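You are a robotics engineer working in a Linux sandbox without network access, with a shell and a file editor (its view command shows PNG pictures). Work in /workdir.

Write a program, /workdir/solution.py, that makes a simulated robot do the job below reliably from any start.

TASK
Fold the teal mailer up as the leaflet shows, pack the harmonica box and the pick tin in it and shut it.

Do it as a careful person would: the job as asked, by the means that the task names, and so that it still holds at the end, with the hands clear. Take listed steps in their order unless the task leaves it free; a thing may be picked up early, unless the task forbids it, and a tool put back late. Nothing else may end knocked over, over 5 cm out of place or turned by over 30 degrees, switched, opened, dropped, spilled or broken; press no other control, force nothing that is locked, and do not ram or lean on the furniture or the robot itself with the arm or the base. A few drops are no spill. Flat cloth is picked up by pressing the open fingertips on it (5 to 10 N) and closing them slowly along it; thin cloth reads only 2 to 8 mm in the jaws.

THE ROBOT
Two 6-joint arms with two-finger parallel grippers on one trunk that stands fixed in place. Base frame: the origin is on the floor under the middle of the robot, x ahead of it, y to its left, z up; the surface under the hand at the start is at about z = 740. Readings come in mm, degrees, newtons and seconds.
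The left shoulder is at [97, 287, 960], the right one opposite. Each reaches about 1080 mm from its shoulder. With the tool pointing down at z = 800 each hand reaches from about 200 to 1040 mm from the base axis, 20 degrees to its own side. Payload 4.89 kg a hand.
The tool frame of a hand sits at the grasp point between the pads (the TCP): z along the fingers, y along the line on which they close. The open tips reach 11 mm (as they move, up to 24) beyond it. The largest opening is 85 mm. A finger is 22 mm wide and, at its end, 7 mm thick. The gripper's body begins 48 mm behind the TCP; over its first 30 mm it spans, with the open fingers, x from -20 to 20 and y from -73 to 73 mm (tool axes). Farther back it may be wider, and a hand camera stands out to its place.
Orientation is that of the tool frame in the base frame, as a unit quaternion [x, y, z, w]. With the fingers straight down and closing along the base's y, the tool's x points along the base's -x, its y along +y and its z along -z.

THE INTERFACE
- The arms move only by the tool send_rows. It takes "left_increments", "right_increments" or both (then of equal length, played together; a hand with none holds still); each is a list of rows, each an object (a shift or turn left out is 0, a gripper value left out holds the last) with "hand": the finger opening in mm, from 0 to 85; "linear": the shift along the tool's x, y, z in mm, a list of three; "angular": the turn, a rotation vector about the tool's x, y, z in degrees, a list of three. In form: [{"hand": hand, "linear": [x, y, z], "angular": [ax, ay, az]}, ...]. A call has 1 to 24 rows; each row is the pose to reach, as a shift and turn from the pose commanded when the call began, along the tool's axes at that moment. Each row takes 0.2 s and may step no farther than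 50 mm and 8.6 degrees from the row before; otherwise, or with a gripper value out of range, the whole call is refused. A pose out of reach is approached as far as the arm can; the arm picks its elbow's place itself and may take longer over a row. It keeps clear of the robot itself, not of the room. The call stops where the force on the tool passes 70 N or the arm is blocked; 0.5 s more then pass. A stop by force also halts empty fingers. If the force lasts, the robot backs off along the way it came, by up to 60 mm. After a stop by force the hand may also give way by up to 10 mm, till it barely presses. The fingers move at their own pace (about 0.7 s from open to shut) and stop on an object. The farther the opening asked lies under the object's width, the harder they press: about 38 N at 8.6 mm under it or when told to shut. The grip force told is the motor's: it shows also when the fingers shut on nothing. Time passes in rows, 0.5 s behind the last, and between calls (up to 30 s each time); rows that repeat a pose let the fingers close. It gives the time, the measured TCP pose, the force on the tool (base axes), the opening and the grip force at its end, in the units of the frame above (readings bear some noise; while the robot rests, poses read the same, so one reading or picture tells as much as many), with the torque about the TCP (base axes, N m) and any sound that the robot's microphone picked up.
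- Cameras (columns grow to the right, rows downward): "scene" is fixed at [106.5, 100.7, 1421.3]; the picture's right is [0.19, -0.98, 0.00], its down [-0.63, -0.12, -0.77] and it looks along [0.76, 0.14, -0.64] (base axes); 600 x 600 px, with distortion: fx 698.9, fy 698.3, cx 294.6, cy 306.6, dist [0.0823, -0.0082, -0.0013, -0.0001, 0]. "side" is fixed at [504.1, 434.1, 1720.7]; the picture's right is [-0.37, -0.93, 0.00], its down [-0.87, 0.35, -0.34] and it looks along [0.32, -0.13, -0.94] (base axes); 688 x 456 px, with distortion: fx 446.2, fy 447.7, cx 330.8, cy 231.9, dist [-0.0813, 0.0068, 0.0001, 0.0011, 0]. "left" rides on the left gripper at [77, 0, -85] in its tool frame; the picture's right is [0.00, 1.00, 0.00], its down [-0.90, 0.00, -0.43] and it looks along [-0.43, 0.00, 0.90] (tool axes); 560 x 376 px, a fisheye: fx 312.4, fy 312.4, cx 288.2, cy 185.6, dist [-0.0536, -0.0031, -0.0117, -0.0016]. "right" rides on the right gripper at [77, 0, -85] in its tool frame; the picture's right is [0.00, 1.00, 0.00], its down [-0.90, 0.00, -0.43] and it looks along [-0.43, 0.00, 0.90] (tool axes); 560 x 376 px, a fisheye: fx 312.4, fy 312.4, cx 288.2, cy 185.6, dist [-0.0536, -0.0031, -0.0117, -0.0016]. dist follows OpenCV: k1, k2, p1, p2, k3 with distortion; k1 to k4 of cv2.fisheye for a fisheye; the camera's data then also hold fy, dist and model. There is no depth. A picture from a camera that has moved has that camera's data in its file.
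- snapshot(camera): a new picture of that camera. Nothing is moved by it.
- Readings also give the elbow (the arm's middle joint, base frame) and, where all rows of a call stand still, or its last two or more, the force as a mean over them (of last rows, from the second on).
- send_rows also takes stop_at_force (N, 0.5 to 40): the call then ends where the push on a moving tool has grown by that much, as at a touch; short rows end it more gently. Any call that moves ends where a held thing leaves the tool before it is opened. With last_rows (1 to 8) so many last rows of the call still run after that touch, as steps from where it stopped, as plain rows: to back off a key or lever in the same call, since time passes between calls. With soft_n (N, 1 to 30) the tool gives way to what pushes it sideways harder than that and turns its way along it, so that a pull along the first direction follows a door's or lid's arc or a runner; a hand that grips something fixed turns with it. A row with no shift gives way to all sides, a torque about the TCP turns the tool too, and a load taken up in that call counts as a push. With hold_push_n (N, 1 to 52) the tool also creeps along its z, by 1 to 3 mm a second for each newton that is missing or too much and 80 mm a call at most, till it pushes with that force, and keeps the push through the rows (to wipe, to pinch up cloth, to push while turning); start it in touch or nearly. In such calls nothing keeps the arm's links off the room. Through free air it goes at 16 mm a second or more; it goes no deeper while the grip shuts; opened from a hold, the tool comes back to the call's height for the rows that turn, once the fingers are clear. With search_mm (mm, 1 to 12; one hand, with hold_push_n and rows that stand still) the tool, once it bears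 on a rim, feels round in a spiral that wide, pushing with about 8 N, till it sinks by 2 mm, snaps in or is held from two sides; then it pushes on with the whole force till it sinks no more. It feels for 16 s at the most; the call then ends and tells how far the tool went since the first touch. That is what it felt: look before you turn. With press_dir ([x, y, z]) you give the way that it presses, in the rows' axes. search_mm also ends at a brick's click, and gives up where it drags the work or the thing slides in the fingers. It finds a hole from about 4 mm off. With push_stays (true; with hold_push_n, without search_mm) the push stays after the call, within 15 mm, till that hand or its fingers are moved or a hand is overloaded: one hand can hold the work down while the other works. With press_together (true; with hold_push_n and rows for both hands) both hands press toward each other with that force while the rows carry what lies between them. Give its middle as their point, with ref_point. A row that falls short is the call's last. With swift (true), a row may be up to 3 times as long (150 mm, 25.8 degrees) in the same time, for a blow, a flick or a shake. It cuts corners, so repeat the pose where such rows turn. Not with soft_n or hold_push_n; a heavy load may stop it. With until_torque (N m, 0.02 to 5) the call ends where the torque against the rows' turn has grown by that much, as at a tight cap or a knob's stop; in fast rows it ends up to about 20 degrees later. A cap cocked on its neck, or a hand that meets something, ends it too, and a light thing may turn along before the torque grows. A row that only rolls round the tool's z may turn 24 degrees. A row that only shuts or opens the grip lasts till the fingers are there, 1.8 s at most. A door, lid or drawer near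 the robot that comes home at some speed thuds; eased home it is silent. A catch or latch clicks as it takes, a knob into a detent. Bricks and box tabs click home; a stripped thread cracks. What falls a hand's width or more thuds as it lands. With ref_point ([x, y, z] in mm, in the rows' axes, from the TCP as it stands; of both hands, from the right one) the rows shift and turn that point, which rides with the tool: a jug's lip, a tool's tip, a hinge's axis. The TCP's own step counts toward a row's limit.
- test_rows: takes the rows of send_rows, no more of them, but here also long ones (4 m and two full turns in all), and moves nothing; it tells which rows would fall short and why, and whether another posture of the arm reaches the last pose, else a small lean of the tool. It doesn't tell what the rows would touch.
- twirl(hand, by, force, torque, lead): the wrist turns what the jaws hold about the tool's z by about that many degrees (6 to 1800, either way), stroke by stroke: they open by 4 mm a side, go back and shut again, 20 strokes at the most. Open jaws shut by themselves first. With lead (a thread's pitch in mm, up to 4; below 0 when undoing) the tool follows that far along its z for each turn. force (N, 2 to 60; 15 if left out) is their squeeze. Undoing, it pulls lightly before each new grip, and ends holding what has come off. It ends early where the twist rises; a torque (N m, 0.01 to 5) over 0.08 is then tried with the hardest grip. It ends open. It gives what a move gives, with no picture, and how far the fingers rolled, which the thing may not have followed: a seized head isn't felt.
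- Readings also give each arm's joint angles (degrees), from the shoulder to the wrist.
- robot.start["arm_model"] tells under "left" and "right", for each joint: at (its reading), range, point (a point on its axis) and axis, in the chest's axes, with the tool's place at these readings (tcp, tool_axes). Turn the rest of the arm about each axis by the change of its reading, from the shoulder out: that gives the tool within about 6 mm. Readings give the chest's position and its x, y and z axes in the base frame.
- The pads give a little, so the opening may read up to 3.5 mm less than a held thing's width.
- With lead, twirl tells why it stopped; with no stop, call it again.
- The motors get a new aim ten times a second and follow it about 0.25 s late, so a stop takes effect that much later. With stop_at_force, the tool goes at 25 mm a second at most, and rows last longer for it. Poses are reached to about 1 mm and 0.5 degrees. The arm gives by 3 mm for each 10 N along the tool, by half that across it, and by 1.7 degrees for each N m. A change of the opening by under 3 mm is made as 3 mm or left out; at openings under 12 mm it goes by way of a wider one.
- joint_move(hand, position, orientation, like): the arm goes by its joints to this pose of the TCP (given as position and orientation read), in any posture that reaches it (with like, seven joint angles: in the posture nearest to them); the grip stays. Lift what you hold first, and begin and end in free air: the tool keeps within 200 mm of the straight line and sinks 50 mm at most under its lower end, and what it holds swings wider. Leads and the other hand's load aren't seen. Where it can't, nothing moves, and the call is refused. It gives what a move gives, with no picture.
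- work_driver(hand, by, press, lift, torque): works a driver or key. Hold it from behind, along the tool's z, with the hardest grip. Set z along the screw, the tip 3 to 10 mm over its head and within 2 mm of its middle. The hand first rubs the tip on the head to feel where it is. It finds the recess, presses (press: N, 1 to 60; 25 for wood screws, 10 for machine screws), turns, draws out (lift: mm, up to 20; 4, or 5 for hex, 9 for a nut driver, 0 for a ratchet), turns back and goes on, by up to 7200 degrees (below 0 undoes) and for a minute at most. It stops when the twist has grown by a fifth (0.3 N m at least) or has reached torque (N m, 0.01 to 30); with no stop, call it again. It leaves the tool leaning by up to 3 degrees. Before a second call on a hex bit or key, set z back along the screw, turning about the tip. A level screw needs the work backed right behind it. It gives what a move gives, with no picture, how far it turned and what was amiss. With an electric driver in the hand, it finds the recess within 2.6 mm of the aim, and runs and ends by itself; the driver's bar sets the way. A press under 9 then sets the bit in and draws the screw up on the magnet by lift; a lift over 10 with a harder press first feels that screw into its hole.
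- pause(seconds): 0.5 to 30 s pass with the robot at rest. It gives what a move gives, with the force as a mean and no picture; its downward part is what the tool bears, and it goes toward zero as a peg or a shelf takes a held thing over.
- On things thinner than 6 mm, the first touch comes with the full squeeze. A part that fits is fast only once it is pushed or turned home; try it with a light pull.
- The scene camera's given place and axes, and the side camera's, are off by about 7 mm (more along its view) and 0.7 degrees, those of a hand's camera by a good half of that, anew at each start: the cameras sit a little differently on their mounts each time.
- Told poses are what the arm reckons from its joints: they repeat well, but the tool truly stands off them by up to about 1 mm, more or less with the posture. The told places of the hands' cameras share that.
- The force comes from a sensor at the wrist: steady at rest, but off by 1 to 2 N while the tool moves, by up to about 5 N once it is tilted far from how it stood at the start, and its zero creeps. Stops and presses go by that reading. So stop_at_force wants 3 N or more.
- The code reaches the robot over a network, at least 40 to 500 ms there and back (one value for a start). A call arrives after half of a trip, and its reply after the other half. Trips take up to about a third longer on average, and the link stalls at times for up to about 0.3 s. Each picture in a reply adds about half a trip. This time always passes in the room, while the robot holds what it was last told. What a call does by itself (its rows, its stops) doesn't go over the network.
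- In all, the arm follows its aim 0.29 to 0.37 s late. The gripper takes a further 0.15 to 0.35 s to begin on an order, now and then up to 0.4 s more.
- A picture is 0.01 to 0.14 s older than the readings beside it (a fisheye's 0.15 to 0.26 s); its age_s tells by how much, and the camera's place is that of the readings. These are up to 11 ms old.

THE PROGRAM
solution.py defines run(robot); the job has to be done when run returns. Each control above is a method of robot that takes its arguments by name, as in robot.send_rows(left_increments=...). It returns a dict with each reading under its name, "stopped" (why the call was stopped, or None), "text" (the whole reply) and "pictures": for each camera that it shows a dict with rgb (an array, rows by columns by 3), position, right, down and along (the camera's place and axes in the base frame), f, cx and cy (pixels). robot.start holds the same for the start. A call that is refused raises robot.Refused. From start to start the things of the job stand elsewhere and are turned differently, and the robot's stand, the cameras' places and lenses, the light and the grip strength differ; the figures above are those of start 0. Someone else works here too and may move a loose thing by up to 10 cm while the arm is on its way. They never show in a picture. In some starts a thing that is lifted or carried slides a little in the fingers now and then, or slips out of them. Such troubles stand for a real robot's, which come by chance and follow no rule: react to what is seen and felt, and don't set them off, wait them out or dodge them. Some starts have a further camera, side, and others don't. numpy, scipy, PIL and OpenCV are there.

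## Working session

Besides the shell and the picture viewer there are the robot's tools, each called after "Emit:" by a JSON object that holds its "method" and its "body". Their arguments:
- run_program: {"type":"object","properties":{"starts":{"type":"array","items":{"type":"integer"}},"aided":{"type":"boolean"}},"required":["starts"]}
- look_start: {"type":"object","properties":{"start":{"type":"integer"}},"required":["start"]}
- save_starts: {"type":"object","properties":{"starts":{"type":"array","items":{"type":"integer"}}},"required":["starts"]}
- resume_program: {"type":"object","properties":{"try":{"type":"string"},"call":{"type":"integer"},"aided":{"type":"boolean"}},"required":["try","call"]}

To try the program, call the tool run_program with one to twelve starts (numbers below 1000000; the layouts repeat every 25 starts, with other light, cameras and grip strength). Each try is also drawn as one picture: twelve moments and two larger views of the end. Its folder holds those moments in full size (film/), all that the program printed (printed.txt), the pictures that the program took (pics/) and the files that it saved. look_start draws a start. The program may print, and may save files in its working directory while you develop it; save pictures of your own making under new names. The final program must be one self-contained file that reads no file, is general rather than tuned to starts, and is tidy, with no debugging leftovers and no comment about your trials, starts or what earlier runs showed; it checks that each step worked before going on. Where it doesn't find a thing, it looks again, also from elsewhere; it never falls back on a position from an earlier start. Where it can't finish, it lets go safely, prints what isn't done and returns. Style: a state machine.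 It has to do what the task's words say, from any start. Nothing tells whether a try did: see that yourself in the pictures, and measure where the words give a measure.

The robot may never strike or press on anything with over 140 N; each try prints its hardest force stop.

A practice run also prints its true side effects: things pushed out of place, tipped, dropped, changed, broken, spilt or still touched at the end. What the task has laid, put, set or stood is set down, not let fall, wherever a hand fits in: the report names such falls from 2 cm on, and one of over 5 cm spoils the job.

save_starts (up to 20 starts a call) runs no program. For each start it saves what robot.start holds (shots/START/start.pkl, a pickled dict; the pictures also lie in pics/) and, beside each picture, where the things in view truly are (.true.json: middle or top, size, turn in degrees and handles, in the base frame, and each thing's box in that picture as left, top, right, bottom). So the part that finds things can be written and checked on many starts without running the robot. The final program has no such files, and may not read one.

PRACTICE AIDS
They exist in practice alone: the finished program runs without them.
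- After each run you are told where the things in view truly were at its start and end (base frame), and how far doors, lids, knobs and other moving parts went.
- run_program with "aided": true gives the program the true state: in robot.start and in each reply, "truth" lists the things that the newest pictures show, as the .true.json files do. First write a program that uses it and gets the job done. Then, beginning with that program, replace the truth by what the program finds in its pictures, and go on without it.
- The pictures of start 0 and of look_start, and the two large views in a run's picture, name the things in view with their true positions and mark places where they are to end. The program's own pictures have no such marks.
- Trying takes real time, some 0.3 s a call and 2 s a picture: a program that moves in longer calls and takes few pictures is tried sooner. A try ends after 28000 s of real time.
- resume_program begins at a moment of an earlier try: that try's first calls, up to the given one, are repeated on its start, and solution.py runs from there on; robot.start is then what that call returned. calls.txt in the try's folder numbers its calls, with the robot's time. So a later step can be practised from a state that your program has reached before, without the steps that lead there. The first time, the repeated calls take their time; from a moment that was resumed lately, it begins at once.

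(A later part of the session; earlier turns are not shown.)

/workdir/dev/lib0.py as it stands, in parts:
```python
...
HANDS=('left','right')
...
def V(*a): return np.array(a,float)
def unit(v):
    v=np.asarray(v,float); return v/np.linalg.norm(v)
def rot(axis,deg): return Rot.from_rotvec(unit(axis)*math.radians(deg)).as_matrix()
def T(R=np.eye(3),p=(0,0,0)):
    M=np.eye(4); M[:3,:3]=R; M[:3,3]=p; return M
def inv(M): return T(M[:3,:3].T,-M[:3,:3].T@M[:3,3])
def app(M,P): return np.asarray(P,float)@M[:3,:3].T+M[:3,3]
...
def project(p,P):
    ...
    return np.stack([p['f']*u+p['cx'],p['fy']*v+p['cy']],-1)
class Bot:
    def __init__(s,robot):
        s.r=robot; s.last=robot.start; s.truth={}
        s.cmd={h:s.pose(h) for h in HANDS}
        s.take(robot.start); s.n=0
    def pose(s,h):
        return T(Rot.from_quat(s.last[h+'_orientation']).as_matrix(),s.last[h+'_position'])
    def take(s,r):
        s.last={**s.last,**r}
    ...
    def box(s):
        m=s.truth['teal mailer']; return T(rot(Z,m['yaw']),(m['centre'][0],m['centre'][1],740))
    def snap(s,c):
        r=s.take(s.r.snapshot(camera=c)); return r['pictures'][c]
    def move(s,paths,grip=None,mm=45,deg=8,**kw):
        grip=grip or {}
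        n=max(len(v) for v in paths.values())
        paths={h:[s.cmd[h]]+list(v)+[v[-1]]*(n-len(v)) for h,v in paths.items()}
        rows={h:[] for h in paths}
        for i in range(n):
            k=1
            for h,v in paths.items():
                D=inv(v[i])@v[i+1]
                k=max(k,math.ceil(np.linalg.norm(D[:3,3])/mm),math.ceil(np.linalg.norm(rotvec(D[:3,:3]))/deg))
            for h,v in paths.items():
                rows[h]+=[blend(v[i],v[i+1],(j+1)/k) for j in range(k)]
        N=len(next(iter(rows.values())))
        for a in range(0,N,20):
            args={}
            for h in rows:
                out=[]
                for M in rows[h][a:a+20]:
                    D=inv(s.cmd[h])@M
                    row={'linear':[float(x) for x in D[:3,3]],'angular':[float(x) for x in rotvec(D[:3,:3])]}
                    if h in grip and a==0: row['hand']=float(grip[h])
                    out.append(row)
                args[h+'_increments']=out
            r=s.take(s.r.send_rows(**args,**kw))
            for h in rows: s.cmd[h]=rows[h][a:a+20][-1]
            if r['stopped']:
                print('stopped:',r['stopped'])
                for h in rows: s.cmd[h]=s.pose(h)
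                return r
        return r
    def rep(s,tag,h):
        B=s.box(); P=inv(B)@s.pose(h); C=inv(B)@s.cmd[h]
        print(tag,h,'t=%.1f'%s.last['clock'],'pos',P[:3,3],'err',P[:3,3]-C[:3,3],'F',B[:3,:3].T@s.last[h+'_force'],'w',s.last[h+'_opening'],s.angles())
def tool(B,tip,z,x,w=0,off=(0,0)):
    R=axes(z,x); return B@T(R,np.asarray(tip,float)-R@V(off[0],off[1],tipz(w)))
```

```bash
cd /workdir/runs/003_start0; head -c 3500 printed.txt; echo; cat calls.txt | cut -c1-200; ls . pics film
```

```text
<class 'list'> ['Refused', '__class__', '__delattr__', '__dict__', '__dir__', '__doc__', '__eq__', '__firstlineno__', '__format__', '__ge__', '__getattr__', '__getattribute__', '__getstate__', '__gt__', '__hash__', '__init__', '__init_subclass__', '__le__', '__lt__', '__module__', '__ne__', '__new__', '__reduce__', '__reduce_ex__', '__repr__', '__setattr__', '__sizeof__', '__static_attributes__', '__str__', '__subclasshook__', '__weakref__', '_answer', '_n', 'start']
clock: 2.9
left_position: [830.0, 245.7, 962.5]
left_orientation: [0.001, 0.983, 0.0, -0.184]
left_force: [0.1, -0.4, 0.5]
left_moment: [0.03, 0.0, 0.0]
left_opening: 85.1
left_finger_force: 0.0
left_joint angles: [2.7, 67.8, 0.0, 6.8, 53.4, 89.1, 2.4]
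left_elbow: [453.0, 395.1, 1119.9]
left hand out of reach, approached as far as the arm can: row 8 (row 8: joint 3 at its end (1 is at the shoulder); short by 16.0 mm and 1.0 degrees)
right_position: [560.4, -16.3, 1006.8]
right_orientation: [0.0, 1.0, 0.0, 0.0]
right_force: [0.2, -0.2, -0.4]
right_moment: [0.03, 0.06, -0.01]
right_opening: 85.1
right_finger_force: 0.1
right_joint angles: [26.9, 21.0, 0.0, 85.1, 106.0, 90.0, 26.8]
right_elbow: [191.9, -345.0, 1356.9]
left joints allow a turn about the tool's z of: [170.0, -170.0]
chest position: [-0.1, 0.1, 960.1]
chest axes: [[1.0, 0.0, 0.0], [0.0, 1.0, 0.0], [0.0, 0.0, 1.0]]
dict_keys(['stopped', 'text', 'clock', 'left_position', 'left_orientation', 'left_force', 'left_moment', 'left_opening', 'left_finger_force', 'left_joint angles', 'left_elbow', 'left hand out of reach, approached as far as the arm can', 'right_position', 'right_orientation', 'right_force', 'right_moment', 'right_opening', 'right_finger_force', 'right_joint angles', 'right_elbow', "left joints allow a turn about the tool's z of", 'chest position', 'chest axes', 'truth', 'pictures']) [] 9.733106851577759
None 16.32023572921753
None 24.76432776451111
None 32.82072687149048
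None 39.82021379470825
None 46.36154651641846
None 55.345738649368286
above left t=16.8 pos [ -82.  -154.    36.7] err [ -82.  -154.    -7.7] F [ 0.7  0.1 -0.1] w 0.0 {}
stopped: stopped in row 7 (left hand): the force on the tool changed by as much as was asked; the commanded pose now lies on the row's line, as far along as the tool got
clock: 18.8
left_position: [706.4, 406.5, 764.3]
left_orientation: [0.001, 0.999, 0.0, 0.035]
left_force: [0.1, -0.1, 0.7]
left_moment: [-0.02, 0.0, 0.02]
left_opening: 0.0
left_finger_force: 19.9
left_joint angles: [-11.0, 37.7, 0.0, 101.7, 143.3, 89.3, -11.1]
left_elbow: [316.9, 463.1, 1295.9]
right_position: [560.6, -16.4, 1006.8]
right_orientation: [0.0, 1.0, 0.0, 0.0]
right_force: [0.0, -0.7, -0.2]
right_moment: [0.08, 0.02, 0.03]
right_opening: 85.1
right_finger_force: 0.1
right_joint angles: [26.8, 21.0, 0.0, 85.1, 106.0, 90.0, 26.8]
right_elbow: [192.2, -345.2, 1357.1]
left joints allow a turn about the tool's z of: [160.0, -180.0]
chest position: [-0.1, 0.1, 960.1]
chest axes: [[1.0, 0.0, 0.0], [0.0, 1.0, 0.0], [0.0, 0.0, 1.0]]
stopped in row 7 (left hand): the force on the tool changed by as much as was asked; the commanded pose now lies on the row's line, as far along as the tool got
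press left t=20.3 pos [ -82.2 -152.7   24.3] err [ 0.  -0.1  1. ] F [-0.1 -0.1  2.9] w 0.0 {}
press left t=21.8 pos [ -82.2 -152.7   24.2] err [ 0.1 -0.1  1.9] F [ 0.3 -0.9  5. ] w 0.0 {}
press left t=23.3 pos [ -82.2 -152.7   24.2] err [ 0.1 -0.2  2.9] F [ 0.9 -1.5  7.1] w 0.0 {}
press left t=24.8 pos [ -82.2 -15
1 2.9 s send_rows
2 4.7 s send_rows
3 4.9 s snapshot
4 6.5 s send_rows
5 6.7 s snapshot
6 8.9 s send_rows
7 9.1 s snapshot
8 10.8 s send_rows
9 11.0 s snapshot
10 12.6 s send_rows
11 12.8 s snapshot
12 14.8 s send_rows
13 15.0 s snapshot
14 16.8 s send_rows
15 18.8 s send_rows
16 20.3 s send_rows
17 21.8 s send_rows
18 23.3 s send_rows
19 24.8 s send_rows
20 26.3 s send_rows
.:
calls.txt
film
film.png
pics
printed.txt
solution.py

film:
00_0s.png
01_0s.png
02_7s.png
03_7s.png
04_13s.png
05_13s.png
06_19s.png
07_19s.png
08_25s.png
09_25s.png
10_26s.png
11_26s.png

pics:
000_left.json
000_left.png
000_right.json
000_right.png
000_scene.json
000_scene.png
000_side.json
000_side.png
003_left.json
003_left.png
006_left.json
006_left.png
008_left.json
008_left.png
010_left.json
010_left.png
013_left.json
013_left.png
015_left.json
015_left.png
```

View /workdir/runs/003_start0/film.png

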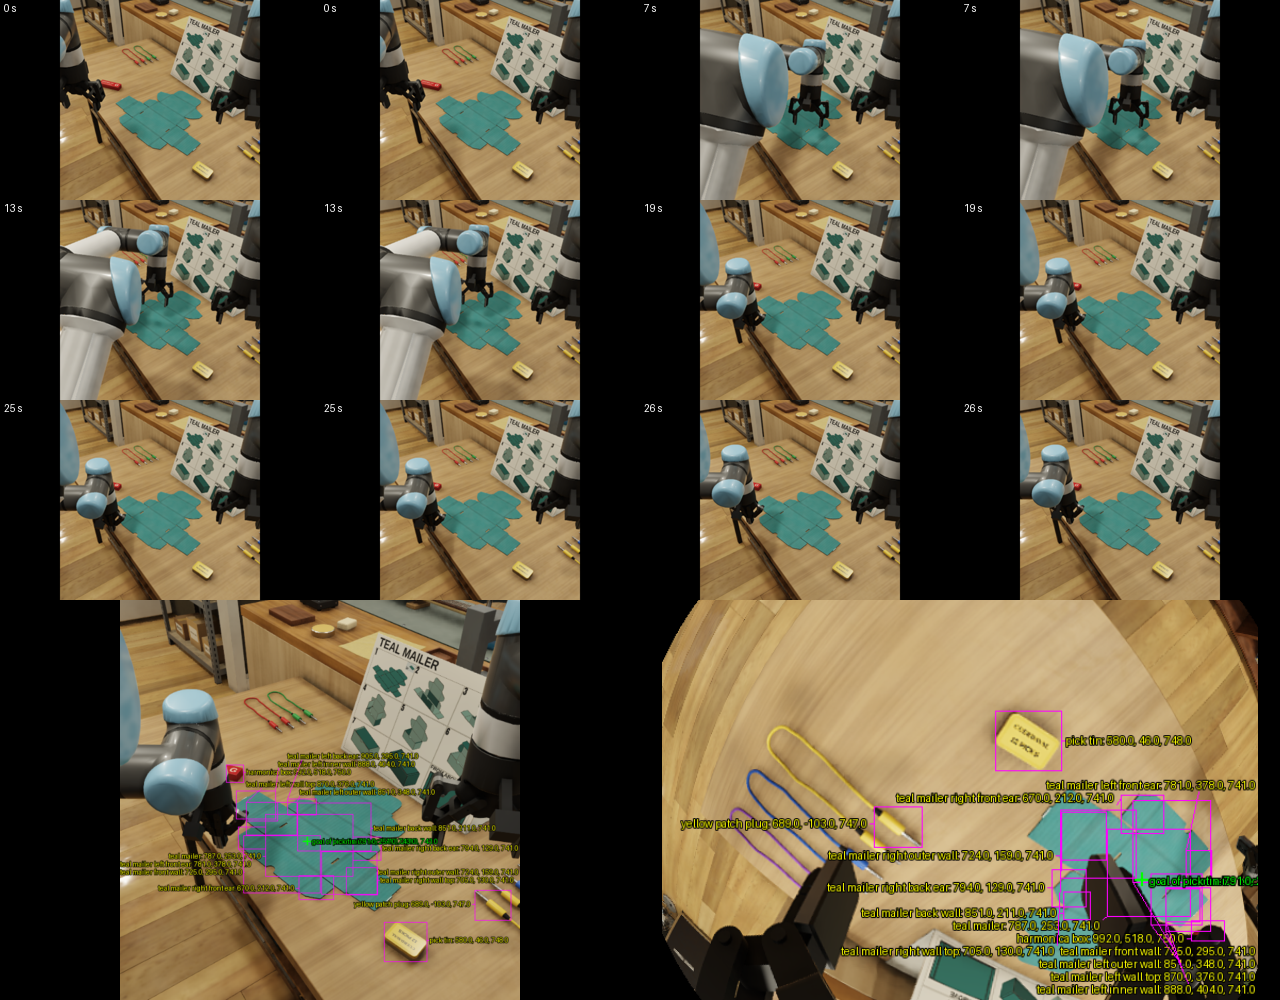

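```bash
cd /workdir; cat > tmp/o2.py <<'E'
import sys,json; sys.path.insert(0,'dev')
from lib0 import *
def load(f):
    p=json.load(open(f+'.json'))
    for k in ('position','right','down','along','dist'): p[k]=np.array(p[k])
    p['rgb']=cv2.imread(f+'.png')[...,::-1].copy(); return p
def ortho(p,B,x0,x1,y0,y1,s,z=2.8):
    X,Y=np.meshgrid(np.arange(x0,x1,1/s),np.arange(y1,y0,-1/s))
    uv=project(p,app(B,np.stack([X,Y,np.full_like(X,z)],-1))).astype(np.float32)
    return cv2.remap(p['rgb'],uv[...,0],uv[...,1],cv2.INTER_CUBIC)
if __name__=='__main__':
    B=T(rot(Z,-124),(787,253,740))
    ims=[ortho(load(f'runs/003_start0/pics/{n:03d}_left'),B,-240,240,-130,270,1.3) for n in (3,6,8,10,13,15)]
    cv2.imwrite('tmp/a.png',np.vstack([np.hstack(ims[:3]),np.hstack(ims[3:])])[...,::-1])
E
python3 tmp/o2.py
```

```text
(no output)
```

View /workdir/tmp/a.png

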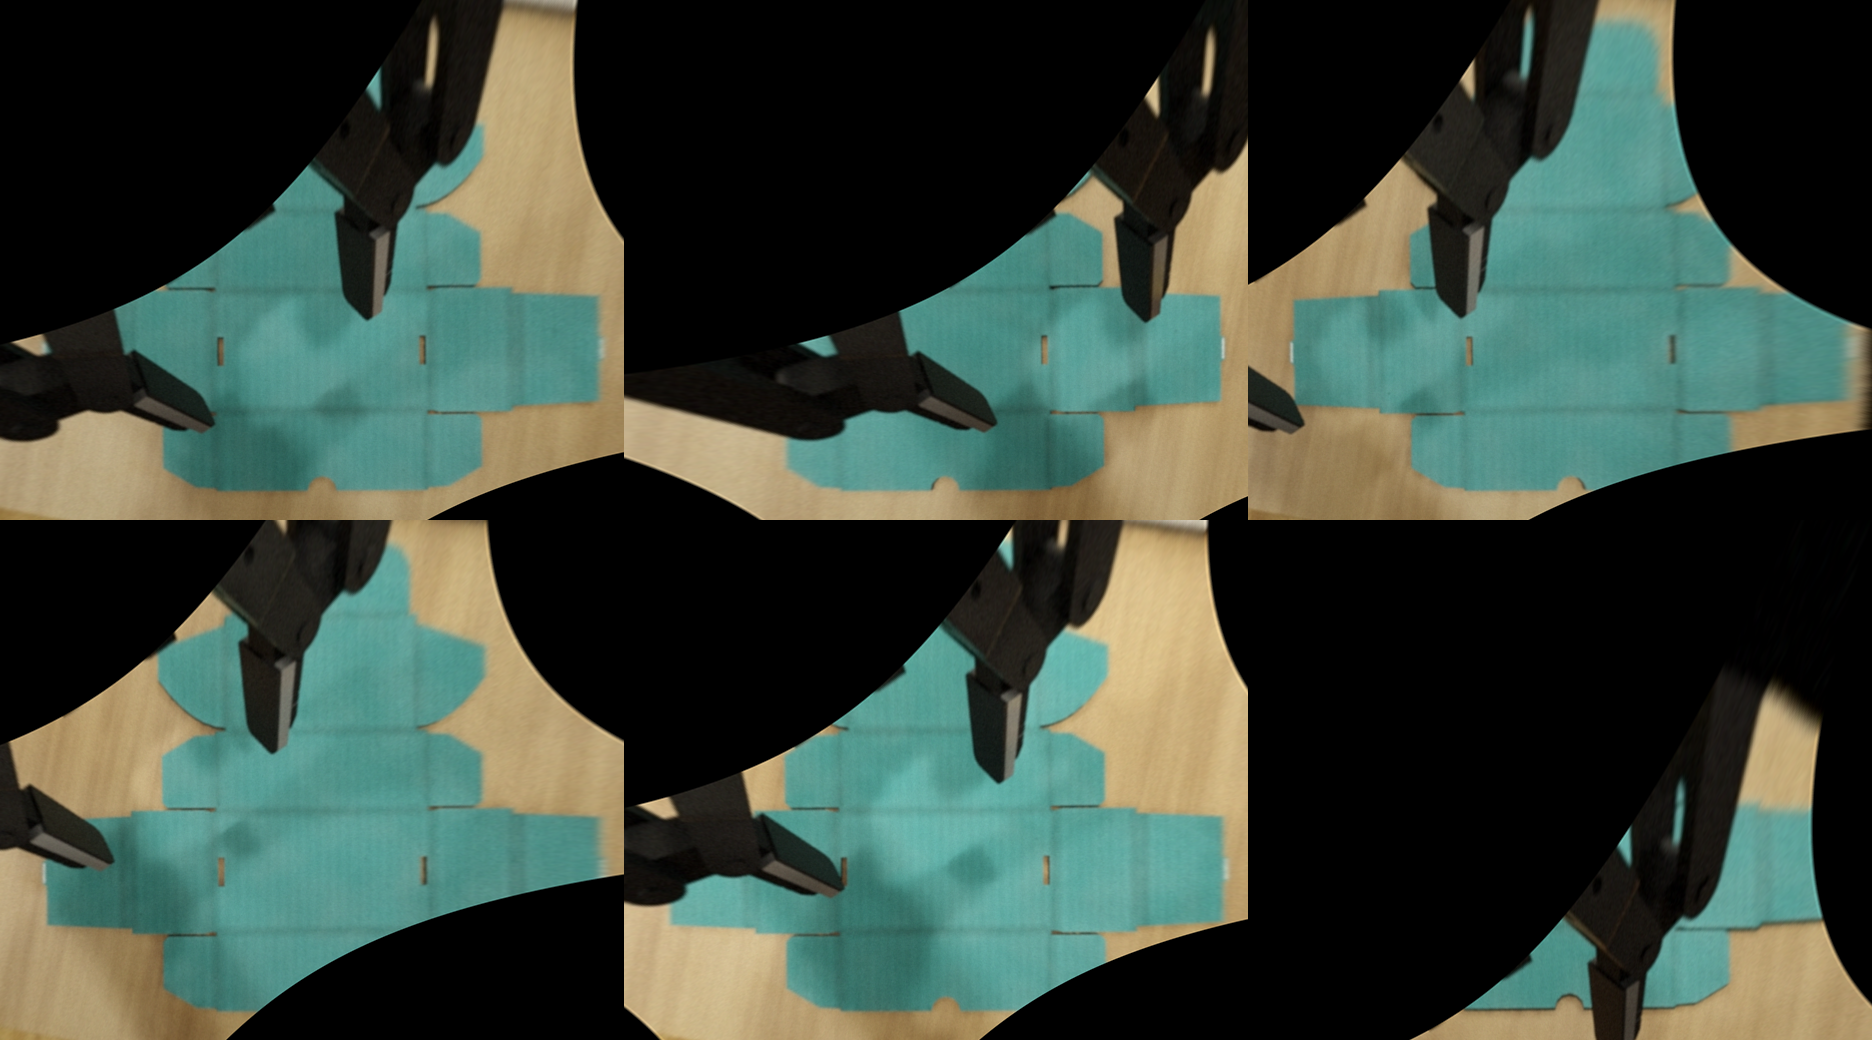

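```bash
cd /workdir/dev; python3 - <<'E'
s=open('lib0.py').read()
s=s.replace('''class Bot:''','''LIM=np.array([[-170,170],[-95,112],[2,164],[-66,273],[-170,170],[-175,175]],float)
def ik(h,M):
    s=1 if h=='left' else -1
    base=V(60,420*s,960); zt=M[:3,2]; W=M[:3,3]-242*zt-base
    phi=math.atan2(W[1],W[0])+s*math.asin(min(1,134/math.hypot(W[0],W[1])))
    e=V(math.cos(phi),math.sin(phi),0); n=V(-e[1],e[0],0)
    sd=zt@n; a5=np.cross(unit(zt-sd*n),n); W1=W-100*a5
    re,rz=W1@e,W1[2]; d=math.hypot(re,rz)
    q4=math.acos(np.clip((d*d-425**2-392**2)/(2*425*392),-1,1))
    q2=math.atan2(re,rz)-math.atan2(392*math.sin(q4),425+392*math.cos(q4))
    th=math.atan2(a5@e,a5[2])
    if th<-math.pi/2: th+=2*math.pi
    q7=-s*math.atan2(np.cross(-a5,M[:3,0])@zt,-a5@M[:3,0])
    q=np.degrees([-s*phi,q2,q4,math.pi/2+q2+q4-th,math.pi/2+s*math.asin(sd),q7])
    sh=base-138*s*n; e1=sh+425*(math.sin(q2)*e+math.cos(q2)*Z); e2=e1+131*s*n
    w0=e2+392*(math.sin(q2+q4)*e+math.cos(q2+q4)*Z); w1=w0-127*s*n
    return q,817-d,[sh,e1,e2,w0,w1,w1+100*a5]
class Bot:''')
s=s.replace("""            if r['stopped']:
                print('stopped:',r['stopped'])""","""            short=[k for k in r if 'out of reach' in k]
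            if r['stopped'] or short:
                print('stopped:',(r['stopped'] or '')[:70],[r[k] for k in short])""")
s=s.replace("""        for a in range(0,N,20):""","""        for h in rows:
            for M in rows[h]:
                q,sl,_=ik(h,M)
                if sl<3 or (q<LIM[:,0]).any() or (q>LIM[:,1]).any(): print('IK?',h,q,sl); break
        for a in range(0,N,24):""").replace('a+20','a+24')
open('lib0.py','w').write(s)
E
cat > mock.py <<'E'
import pickle,json,sys,glob
import numpy as np
from scipy.spatial.transform import Rotation as Rot
from lib0 import T,ik,HANDS
class Mock:
    class Refused(Exception): pass
    def __init__(s,n):
        s.start=pickle.load(open(f'/workdir/shots/{n}/start.pkl','rb'))
        s.start['truth']=json.load(open(f'/workdir/shots/{n}/pics/000_scene.true.json'))['things']
        s.st=dict(s.start); s.P={h:T(Rot.from_quat(s.start[h+'_orientation']).as_matrix(),s.start[h+'_position']) for h in HANDS}
        s.log=[]; s.w={h:85. for h in HANDS}; s.calls=0
    def send_rows(s,**kw):
        P0=dict(s.P); n=max(len(kw.get(h+'_increments',[])) for h in HANDS); s.calls+=1
        for i in range(n):
            for h in HANDS:
                if h+'_increments' in kw:
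                    r=kw[h+'_increments'][i]
                    s.P[h]=P0[h]@T(Rot.from_rotvec(np.radians(r.get('angular',[0,0,0]))).as_matrix(),r.get('linear',[0,0,0]))
                    s.w[h]=r.get('hand',s.w[h])
            s.log.append((dict(s.P),dict(s.w)))
        for h in HANDS:
            s.st[h+'_position']=list(s.P[h][:3,3]); s.st[h+'_orientation']=list(Rot.from_matrix(s.P[h][:3,:3]).as_quat()); s.st[h+'_opening']=s.w[h]
        s.st['clock']+=0.2*n+0.9
        return dict(s.st)
    def snapshot(s,camera): return dict(s.st)
    def pause(s,seconds): return dict(s.st)
if __name__=='__main__':
    g={}; exec(open(sys.argv[1]).read(),g); m=Mock(int(sys.argv[2])); g['run'](m); print('clock',m.st['clock'],'calls',m.calls)
E
cat > e2.py <<'E'
def run(robot):
    b=Bot(robot); B=b.box(); t0=time.time()
    for h in HANDS: print(ik(h,b.pose(h))[0],robot.start[h+'_joint angles'])
    zr=B[:3,:3].T@unit((0.35,0.35,-1)); xr=B[:3,:3].T@V(-1,-1,0)
    L=lambda y,z,x=-40: tool(B,(x,y,z),(0,0,-1),(0,-1,0),off=(-11,0))
    H=lambda z: tool(B,(110,0,z),zr,xr,off=(11,0))
    b.move({'left':[L(-116,80),L(-116,6)],'right':[H(100),H(8)]},{'left':0,'right':0})
    b.move({'right':[H(-3)]*2,'left':[L(-116,0.6)]*2})
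    b.rep('hold','right'); b.rep('start','left')
    b.move({'left':[L(-100,0.6)]},stop_at_force=3,mm=1.5)
    b.rep('touch','left')
    y0=(inv(B)@b.pose('left'))[1,3]+11
    print('edge',y0)
    R=-45.5-y0-1.0
    def arc(a,R): return L(-45.5-R*math.cos(math.radians(a)),0.6+R*math.sin(math.radians(a)))
    b.move({'left':[arc(0,R)]*3}); b.rep('pre','left')
    b.move({'left':[arc(a,R) for a in (2,5,8,12,16,20,20,20)]}); b.rep('20','left')
    b.move({'left':[arc(a,R) for a in (25,30,35,40,45,50,50,50)]}); b.snap('side'); b.rep('50','left')
    b.move({'left':[arc(50,R+10),L(-125,50),L(-125,5)]}); b.snap('side'); b.rep('free','left')
    print(time.time()-t0)
E
cat lib0.py e2.py > ../solution.py; python3 mock.py ../solution.py 0
```

```text
[-15.4   5.4 109.3 114.7  90.  -15.5] [-15.4, 5.4, 0.0, 109.2, 114.6, 90.0, -15.5]
[ 26.9  21.   85.1 106.   90.   26.9] [26.9, 20.9, 0.0, 85.1, 106.1, 90.0, 26.8]
hold right t=4.2 pos [111.   -0.2  23.8] err [0. 0. 0.] F [ 0.   0.  -0.2] w 0.0 {}
start left t=4.2 pos [ -40. -127.   25.] err [-0.  0.  0.] F [-0.   0.2 -0.5] w 0.0 {}
touch left t=7.3 pos [ -40. -111.   25.] err [-0. -0.  0.] F [-0.   0.2 -0.5] w 0.0 {}
edge -100.0
pre left t=8.8 pos [ -40. -110.   25.] err [-0. -0.  0.] F [-0.   0.2 -0.5] w 0.0 {}
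20 left t=11.3 pos [ -40.  -106.8   43.3] err [ 0. -0.  0.] F [-0.   0.2 -0.5] w 0.0 {}
50 left t=13.8 pos [-40.  -90.9  66. ] err [ 0. -0.  0.] F [-0.   0.2 -0.5] w 0.0 {}
free left t=15.3 pos [ -40.  -136.    29.4] err [ 0. -0.  0.] F [-0.   0.2 -0.5] w 0.0 {}
0.02689051628112793
clock 15.3 calls 7
```

Emit:
{"method": "run_program", "body": {"starts": [0,25,50], "aided": true}}

```text
start 0: the program ran to its end; ended at 16 s after 9 calls; force stops 0; side effects: mo mailer right side is still touched; picture: runs/004_start0/film.png
truly, at the start (base frame, mm): teal mailer middle [787.0, 253.0, 741.0], turned -124.0 degrees; harmonica box middle [992.0, 518.0, 750.0], turned -100.0 degrees; teal mailer inside top [791.0, 251.0, 743.0], turned -124.0 degrees; pick tin middle [580.0, 46.0, 748.0], turned 59.0 degrees; yellow patch plug middle [689.0, -103.0, 747.0], turned -43.0 degrees; teal mailer front wall middle [725.0, 295.0, 741.0], turned to 0.0 degrees (shut 90.0, open 0.0); teal mailer right inner wall middle [687.0, 103.0, 741.0], turned to -0.0 degrees (shut 90.0, open 0.0); teal mailer left front ear middle [781.0, 378.0, 741.0], turned to -0.0 degrees (shut 90.0, open 0.0); yellow patch plug middle [717.0, -131.0, 747.0], turned -43.0 degrees; yellow patch lead middle [616.0, -205.0, 743.0]; teal mailer right front ear middle [670.0, 212.0, 741.0], turned to -0.0 degrees (shut 90.0, open 0.0); teal mailer right wall top middle [705.0, 130.0, 741.0], turned to -0.0 degrees (shut 90.0, open 0.0); blue patch plug middle [746.0, -159.0, 747.0], turned -43.0 degrees; teal mailer right outer wall middle [724.0, 159.0, 741.0], turned to -0.0 degrees (shut 90.0, open 0.0); teal mailer left outer wall middle [851.0, 348.0, 741.0], turned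 to -0.0 degrees (shut 90.0, open 0.0); blue patch lead middle [673.0, -261.0, 743.0]
truly, at the end (base frame, mm): teal mailer middle [793.0, 250.0, 742.0], turned -127.0 degrees; harmonica box middle [992.0, 518.0, 750.0], turned -100.0 degrees; teal mailer inside top [796.0, 248.0, 743.0], turned -127.0 degrees; pick tin middle [580.0, 46.0, 748.0], turned 59.0 degrees; teal mailer right outer wall middle [725.0, 159.0, 741.0], turned to -0.0 degrees (shut 90.0, open 0.0); teal mailer right wall top middle [705.0, 131.0, 741.0], turned to 0.1 degrees (shut 90.0, open 0.0); teal mailer right inner wall middle [686.0, 105.0, 742.0], turned to -0.0 degrees (shut 90.0, open 0.0); teal mailer right front ear middle [674.0, 214.0, 742.0], turned to 1.1 degrees (shut 90.0, open 0.0); teal mailer front wall middle [732.0, 295.0, 742.0], turned to 0.8 degrees (shut 90.0, open 0.0); teal mailer right back ear middle [794.0, 126.0, 742.0], turned to 1.0 degrees (shut 90.0, open 0.0); teal mailer left front ear middle [793.0, 375.0, 742.0], turned to -0.0 degrees (shut 90.0, open 0.0); teal mailer back wall middle [854.0, 205.0, 742.0], turned to 0.0 degrees (shut 90.0, open 0.0); teal mailer right lid wing middle [858.0, 86.0, 742.0], turned to 1.2 degrees (shut 90.0, open 0.0); teal mailer left outer wall middle [861.0, 342.0, 742.0], turned to -0.0 degrees (shut 90.0, open 0.0); teal mailer left wall top middle [881.0, 369.0, 742.0], turned to 0.0 degrees (shut 90.0, open 0.0); teal mailer lid middle [914.0, 161.0, 742.0], turned to -0.0 degrees (shut 90.0, open 0.0)
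truly, parts that move: teal mailer front wall turns from 90 (shut) to 0 (open) degrees: 0 at the start, 0 to 0.8 on the way, 0.8 at the end; teal mailer right inner wall turns from 90 (shut) to 0 (open) degrees: -0 at the start, -0 to -0 on the way, -0 at the end; teal mailer left front ear turns from 90 (shut) to 0 (open) degrees: -0 at the start, -0 to -0 on the way, -0 at the end; teal mailer right front ear turns from 90 (shut) to 0 (open) degrees: -0 at the start, -0 to 1.1 on the way, 1.1 at the end; teal mailer right wall top turns from 90 (shut) to 0 (open) degrees: -0 at the start, -0 to 0.1 on the way, 0.1 at the end; teal mailer right outer wall turns from 90 (shut) to 0 (open) degrees: -0 at the start, -0 to -0 on the way, -0 at the end; teal mailer left outer wall turns from 90 (shut) to 0 (open) degrees: -0 at the start, -0 to -0 on the way, -0 at the end; teal mailer right back ear turns from 90 (shut) to 0 (open) degrees: 0 at the start, 0 to 1 on the way, 1 at the end
[-15.4   5.4 109.3 114.7  90.  -15.5] [-15.4, 5.4, 0.0, 109.2, 114.6, 90.0, -15.5]
[ 26.9  21.   85.1 106.   90.   26.9] [26.9, 20.9, 0.0, 85.1, 106.1, 90.0, 26.8]
hold right t=4.2 pos [112.   -0.7  28.9] err [-0.3 -0.2  5.1] F [ 1.  -0.6 11.9] w 0.0 {}
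start left t=4.2 pos [ -38.4 -127.2   25.6] err [0.2 0.  0.6] F [-0.1 -0.2  0.3] w 0.0 {}
touch left t=7.3 pos [ -34.2 -117.9   25. ] err [ 0.6 -0.4 -0. ] F [-0.2 -2.4  0.2] w 0.0 {}
edge -100.40466718034037
pre left t=8.8 pos [ -34.3 -117.8   25. ] err [ 0.5 -0.8 -0. ] F [ 0.1 -1.7  0.7] w 0.0 {}
20 left t=11.3 pos [ -32.9 -116.    44. ] err [ 0.2 -0.3  0.5] F [ 0.5  0.2 -0.5] w 0.0 {'front wall': 0.8, 'right front ear': 1.1, 'right back ear': 1.0, 'right lid wing': 1.2}
50 left t=13.8 pos [-34.  -99.8  66.4] err [ 0.  -0.1  0.1] F [ 0.4 -0.3 -0.4] w 0.0 {'front wall': 0.8, 'right front ear': 1.1, 'right back ear': 1.0, 'right lid wing': 1.2}
free left t=15.6 pos [ -30.8 -144.9   29.6] err [ 0.8 -0.4  0.2] F [-0.7  0.4  0.1] w 0.0 {'right front ear': 1.1, 'front wall': 0.8, 'right back ear': 1.0, 'right lid wing': 1.2}
91.60759830474854

start 25: the program ran to its end; ended at 15 s after 9 calls; force stops 0; side effects: mo mailer right side is still touched; picture: runs/004_start25/film.png
truly, at the start (base frame, mm): teal mailer middle [787.0, 253.0, 741.0], turned -124.0 degrees; harmonica box middle [992.0, 518.0, 750.0], turned -100.0 degrees; teal mailer inside top [791.0, 251.0, 743.0], turned -124.0 degrees; pick tin middle [580.0, 46.0, 748.0], turned 59.0 degrees; yellow patch plug middle [689.0, -103.0, 747.0], turned -43.0 degrees; yellow patch plug middle [717.0, -131.0, 747.0], turned -43.0 degrees; blue patch plug middle [746.0, -159.0, 747.0], turned -43.0 degrees; yellow patch lead middle [616.0, -205.0, 743.0]; blue patch plug middle [774.0, -188.0, 747.0], turned -43.0 degrees; blue patch lead middle [673.0, -261.0, 743.0]; teal mailer right inner wall middle [687.0, 103.0, 741.0], turned to -0.0 degrees (shut 90.0, open 0.0); purple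 patch plug middle [802.0, -216.0, 747.0], turned -43.0 degrees; teal mailer right wall top middle [705.0, 130.0, 741.0], turned to -0.0 degrees (shut 90.0, open 0.0); purple patch plug middle [830.0, -244.0, 747.0], turned -43.0 degrees; purple patch lead middle [730.0, -318.0, 743.0]; teal mailer right outer wall middle [724.0, 159.0, 741.0], turned to -0.0 degrees (shut 90.0, open 0.0)
truly, at the end (base frame, mm): teal mailer middle [790.0, 253.0, 741.0], turned -125.0 degrees; harmonica box middle [992.0, 518.0, 750.0], turned -100.0 degrees; teal mailer inside top [794.0, 251.0, 743.0], turned -125.0 degrees; pick tin middle [580.0, 46.0, 748.0], turned 59.0 degrees; teal mailer right outer wall middle [725.0, 159.0, 741.0], turned to -0.0 degrees (shut 90.0, open 0.0); teal mailer right wall top middle [706.0, 131.0, 742.0], turned to 0.0 degrees (shut 90.0, open 0.0); teal mailer right inner wall middle [687.0, 104.0, 742.0], turned to -0.0 degrees (shut 90.0, open 0.0); teal mailer front wall middle [728.0, 296.0, 742.0], turned to 0.0 degrees (shut 90.0, open 0.0); teal mailer right front ear middle [672.0, 213.0, 742.0], turned to 0.0 degrees (shut 90.0, open 0.0); teal mailer right back ear middle [795.0, 129.0, 742.0], turned to 0.0 degrees (shut 90.0, open 0.0); teal mailer left front ear middle [786.0, 377.0, 742.0], turned to 0.0 degrees (shut 90.0, open 0.0); teal mailer back wall middle [853.0, 209.0, 741.0], turned to -0.0 degrees (shut 90.0, open 0.0); teal mailer right lid wing middle [860.0, 90.0, 742.0], turned to 0.0 degrees (shut 90.0, open 0.0); teal mailer left outer wall middle [855.0, 346.0, 742.0], turned to 0.0 degrees (shut 90.0, open 0.0); teal mailer left wall top middle [875.0, 374.0, 742.0], turned to -0.0 degrees (shut 90.0, open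 0.0); teal mailer lid middle [914.0, 167.0, 741.0], turned to 0.0 degrees (shut 90.0, open 0.0)
truly, parts that move: teal mailer right inner wall turns from 90 (shut) to 0 (open) degrees: -0 at the start, -0 to -0 on the way, -0 at the end; teal mailer right wall top turns from 90 (shut) to 0 (open) degrees: -0 at the start, -0 to -0 on the way, 0 at the end; teal mailer right outer wall turns from 90 (shut) to 0 (open) degrees: -0 at the start, -0 to -0 on the way, -0 at the end; teal mailer front wall turns from 90 (shut) to 0 (open) degrees: 0 at the start, 0 to 0 on the way, 0 at the end; teal mailer right front ear turns from 90 (shut) to 0 (open) degrees: -0 at the start, -0 to -0 on the way, 0 at the end; teal mailer right back ear turns from 90 (shut) to 0 (open) degrees: 0 at the start, 0 to 0 on the way, 0 at the end; teal mailer left front ear turns from 90 (shut) to 0 (open) degrees: -0 at the start, -0 to -0 on the way, 0 at the end; teal mailer back wall turns from 90 (shut) to 0 (open) degrees: -0 at the start, -0 to -0 on the way, -0 at the end
[-16.8  -5.2 104.2  99.   90.  -16.8] [-16.9, -5.2, 0.0, 104.2, 99.0, 90.0, -16.9]
[ 18.1  24.9  81.7 106.6  89.9  18.1] [18.1, 24.9, 0.0, 81.7, 106.5, 89.9, 18.1]
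hold right t=4.1 pos [112.7  -0.3  29.5] err [0.4 0.2 5.7] F [ 4.1 -1.1 10.2] w 0.0 {}
start left t=4.1 pos [ -38.4 -127.7   25.6] err [ 0.2 -0.5  0.6] F [-0.1  0.4  0.3] w 0.0 {}
stopped: stopped in row 10 (left hand): the force on the tool changed by as muc []
touch left t=6.9 pos [ -37.3 -118.6   25.2] err [0. 0. 0.] F [0.4 0.4 0.2] w 0.0 {}
edge -103.8482589034964
pre left t=8.4 pos [ -37.4 -118.8   25.3] err [-0.3 -1.3  0.3] F [0.1 0.4 0.4] w 0.0 {}
20 left t=10.9 pos [ -36.8 -114.8   44.2] err [ 0.3 -0.7 -0.4] F [-0.2  0.1 -0.7] w 0.0 {}
50 left t=13.3 pos [-37.5 -98.1  68.2] err [-0.1 -1.  -0.7] F [-0.  -0.5 -0.9] w 0.0 {}
free left t=15.1 pos [ -35.2 -140.    29.1] err [ 0.7 -0.9 -0.3] F [-0.   0.6  0.3] w 0.0 {}
85.07784390449524

start 50: the program ran to its end; ended at 16 s after 9 calls; force stops 0; side effects: mo mailer right side is still touched; picture: runs/004_start50/film.png
truly, at the start (base frame, mm): teal mailer middle [787.0, 253.0, 741.0], turned -124.0 degrees; harmonica box middle [992.0, 518.0, 750.0], turned -100.0 degrees; teal mailer inside top [791.0, 251.0, 743.0], turned -124.0 degrees; pick tin middle [580.0, 46.0, 748.0], turned 59.0 degrees; yellow patch plug middle [689.0, -103.0, 747.0], turned -43.0 degrees; yellow patch plug middle [717.0, -131.0, 747.0], turned -43.0 degrees; yellow patch lead middle [616.0, -205.0, 743.0]; blue patch plug middle [746.0, -159.0, 747.0], turned -43.0 degrees; teal mailer right inner wall middle [687.0, 103.0, 741.0], turned to -0.0 degrees (shut 90.0, open 0.0); blue patch plug middle [774.0, -188.0, 747.0], turned -43.0 degrees; blue patch lead middle [673.0, -261.0, 743.0]; teal mailer right wall top middle [705.0, 130.0, 741.0], turned to -0.0 degrees (shut 90.0, open 0.0);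 purple patch plug middle [802.0, -216.0, 747.0], turned -43.0 degrees; teal mailer right outer wall middle [724.0, 159.0, 741.0], turned to -0.0 degrees (shut 90.0, open 0.0); teal mailer right back ear middle [794.0, 129.0, 741.0], turned to 0.0 degrees (shut 90.0, open 0.0); purple patch plug middle [830.0, -244.0, 747.0], turned -43.0 degrees
truly, at the end (base frame, mm): teal mailer middle [791.0, 252.0, 741.0], turned -125.0 degrees; harmonica box middle [992.0, 518.0, 750.0], turned -100.0 degrees; teal mailer inside top [795.0, 250.0, 743.0], turned -125.0 degrees; pick tin middle [580.0, 46.0, 748.0], turned 59.0 degrees; teal mailer right outer wall middle [726.0, 159.0, 741.0], turned to -0.0 degrees (shut 90.0, open 0.0); teal mailer right wall top middle [706.0, 131.0, 742.0], turned to 0.1 degrees (shut 90.0, open 0.0); teal mailer right inner wall middle [687.0, 104.0, 742.0], turned to -0.0 degrees (shut 90.0, open 0.0); teal mailer right front ear middle [673.0, 214.0, 741.0], turned to 0.0 degrees (shut 90.0, open 0.0); teal mailer front wall middle [730.0, 296.0, 741.0], turned to 0.0 degrees (shut 90.0, open 0.0); teal mailer right back ear middle [795.0, 128.0, 742.0], turned to 0.0 degrees (shut 90.0, open 0.0); teal mailer left front ear middle [788.0, 376.0, 741.0], turned to 0.0 degrees (shut 90.0, open 0.0); teal mailer back wall middle [854.0, 208.0, 742.0], turned to -0.0 degrees (shut 90.0, open 0.0); teal mailer right lid wing middle [859.0, 89.0, 742.0], turned to 0.0 degrees (shut 90.0, open 0.0); teal mailer left outer wall middle [857.0, 345.0, 741.0], turned to 0.0 degrees (shut 90.0, open 0.0); teal mailer left wall top middle [877.0, 373.0, 741.0], turned to -0.0 degrees (shut 90.0, open 0.0); teal mailer lid middle [914.0, 165.0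, 742.0], turned to 0.0 degrees (shut 90.0, open 0.0)
truly, parts that move: teal mailer right inner wall turns from 90 (shut) to 0 (open) degrees: -0 at the start, -0 to -0 on the way, -0 at the end; teal mailer right wall top turns from 90 (shut) to 0 (open) degrees: -0 at the start, -0 to 0.1 on the way, 0.1 at the end; teal mailer right outer wall turns from 90 (shut) to 0 (open) degrees: -0 at the start, -0 to -0 on the way, -0 at the end; teal mailer right back ear turns from 90 (shut) to 0 (open) degrees: 0 at the start, 0 to 0 on the way, 0 at the end; teal mailer front wall turns from 90 (shut) to 0 (open) degrees: 0 at the start, 0 to 0 on the way, 0 at the end; teal mailer right front ear turns from 90 (shut) to 0 (open) degrees: -0 at the start, -0 to -0 on the way, 0 at the end; teal mailer left front ear turns from 90 (shut) to 0 (open) degrees: -0 at the start, -0 to -0 on the way, 0 at the end; teal mailer back wall turns from 90 (shut) to 0 (open) degrees: -0 at the start, -0 to -0 on the way, -0 at the end
[-18.4 -10.4 111.1 100.6  90.  -18.3] [-18.4, -10.4, 0.0, 111.1, 100.6, 90.0, -18.3]
[ 20.6  24.3  83.8 108.1  90.   20.6] [20.6, 24.3, 0.0, 83.9, 108.2, 90.0, 20.6]
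hold right t=4.2 pos [112.3   0.1  28.8] err [-0.   0.6  5. ] F [ 2.8 -0.3  7.7] w 0.0 {}
start left t=4.2 pos [ -38.2 -127.4   25.7] err [ 0.4 -0.2  0.7] F [0.2 0.2 0.7] w 0.0 {}
stopped: stopped in row 11 (left hand): the force on the tool changed by as muc []
touch left t=7.3 pos [ -36.7 -118.2   25.3] err [0. 0. 0.] F [-0.4 -0.4  0.2] w 0.0 {}
edge -102.71069005576726
pre left t=8.8 pos [ -36.3 -117.7   24.6] err [ 0.3 -0.4 -0.4] F [-0.3  0.   0.6] w 0.0 {}
20 left t=11.4 pos [ -36.  -114.1   43.8] err [ 0.6 -0.2 -0.4] F [-0.3 -0.2  0.2] w 0.0 {}
50 left t=13.9 pos [-36.4 -97.5  67.8] err [ 0.5 -0.3 -0.3] F [-0.4  0.1  0.3] w 0.0 {}
free left t=15.8 pos [ -36.1 -141.1   29.7] err [ 0.1 -0.6  0.3] F [ 0.1 -0.   0.7] w 0.0 {}
93.13160300254822
```

```bash
ls /workdir/runs
```

```text
003_start0
004_start0
004_start25
004_start50
```

```bash
cd /workdir/dev; cat > e2.py <<'E'
def run(robot):
    b=Bot(robot); B=b.box(); t0=time.time()
    var={574:0,528:1}.get(round(robot.start['left_position'][0]),2); print('variant',var)
    zr=unit((-0.7,-0.1,-1)); xr=(0,1,0)
    if var==0: w=0; L=lambda y,z,x=25: tool(B,(x,y,z),(0,0,-1),(0,-1,0),off=(-11,0)); 
    if var==1: w=0; L=lambda y,z,x=25: tool(B,(x,y,z),(0,0,-1),(-1,0,0),off=(0,7)); 
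    if var==2: w=30; L=lambda y,z,x=25: tool(B,(x,y,z),rot((1,0,0),20)@(0,0,-1),(-1,0,0),w=30,off=(0,-15)); 
    H=lambda z: tool(B,(25,20,z),zr,xr,off=(0,-7))
    z0=0.3 if var<2 else 2.4
    b.move({'left':[L(-116,80),L(-116,6)],'right':[H(100),H(8)]},{'left':w,'right':0})
    b.move({'right':[H(-4)]*2,'left':[L(-111,z0)]*2})
    b.rep('hold','right'); b.rep('start','left')
    b.move({'left':[L(-100,z0)]},stop_at_force=3,mm=1.5)
    b.rep('touch','left')
    y0=(inv(B)@b.pose('left'))[1,3]-(inv(B)@L(0,z0))[1,3]
    print('edge',y0)
    R=-45.5-y0-1.2
    def arc(a,R): return L(-45.5-R*math.cos(math.radians(a)),z0+R*math.sin(math.radians(a)))
    b.move({'left':[arc(0,R)]*3}); b.rep('pre','left')
    b.move({'left':[arc(a,R) for a in (2,5,8,12,16,20,20,20)]}); b.rep('20','left')
    b.move({'left':[arc(a,R) for a in (25,30,35,40,45,50,50,50)]}); b.snap('side'); b.rep('50','left')
    print(time.time()-t0)
E
cat lib0.py e2.py > ../solution.py; python3 mock.py ../solution.py 0|head -3;  python3 mock.py ../solution.py 25|head -3;  python3 mock.py ../solution.py 1|head -3
```

```text
variant 0
hold right t=6.6 pos [44.7 22.  11.9] err [0. 0. 0.] F [ 0.   0.  -0.2] w 0.0 {}
start left t=6.6 pos [  25.  -122.    24.7] err [ 0. -0.  0.] F [-0.   0.2 -0.5] w 0.0 {}
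variant 1
hold right t=6.6 pos [44.7 22.  11.9] err [0. 0. 0.] F [0.1 0.1 0. ] w 0.0 {}
start left t=6.6 pos [  25.  -118.    24.7] err [0. 0. 0.] F [ 0.1  0.2 -0.2] w 0.0 {}
variant 2
hold right t=6.4 pos [44.7 22.  11.9] err [0. 0. 0.] F [ 0.  -0.1  0.3] w 0.0 {}
start left t=6.4 pos [  25.  -105.1   30. ] err [-0.  0.  0.] F [-0.1 -0.1 -0.2] w 30.0 {}
```

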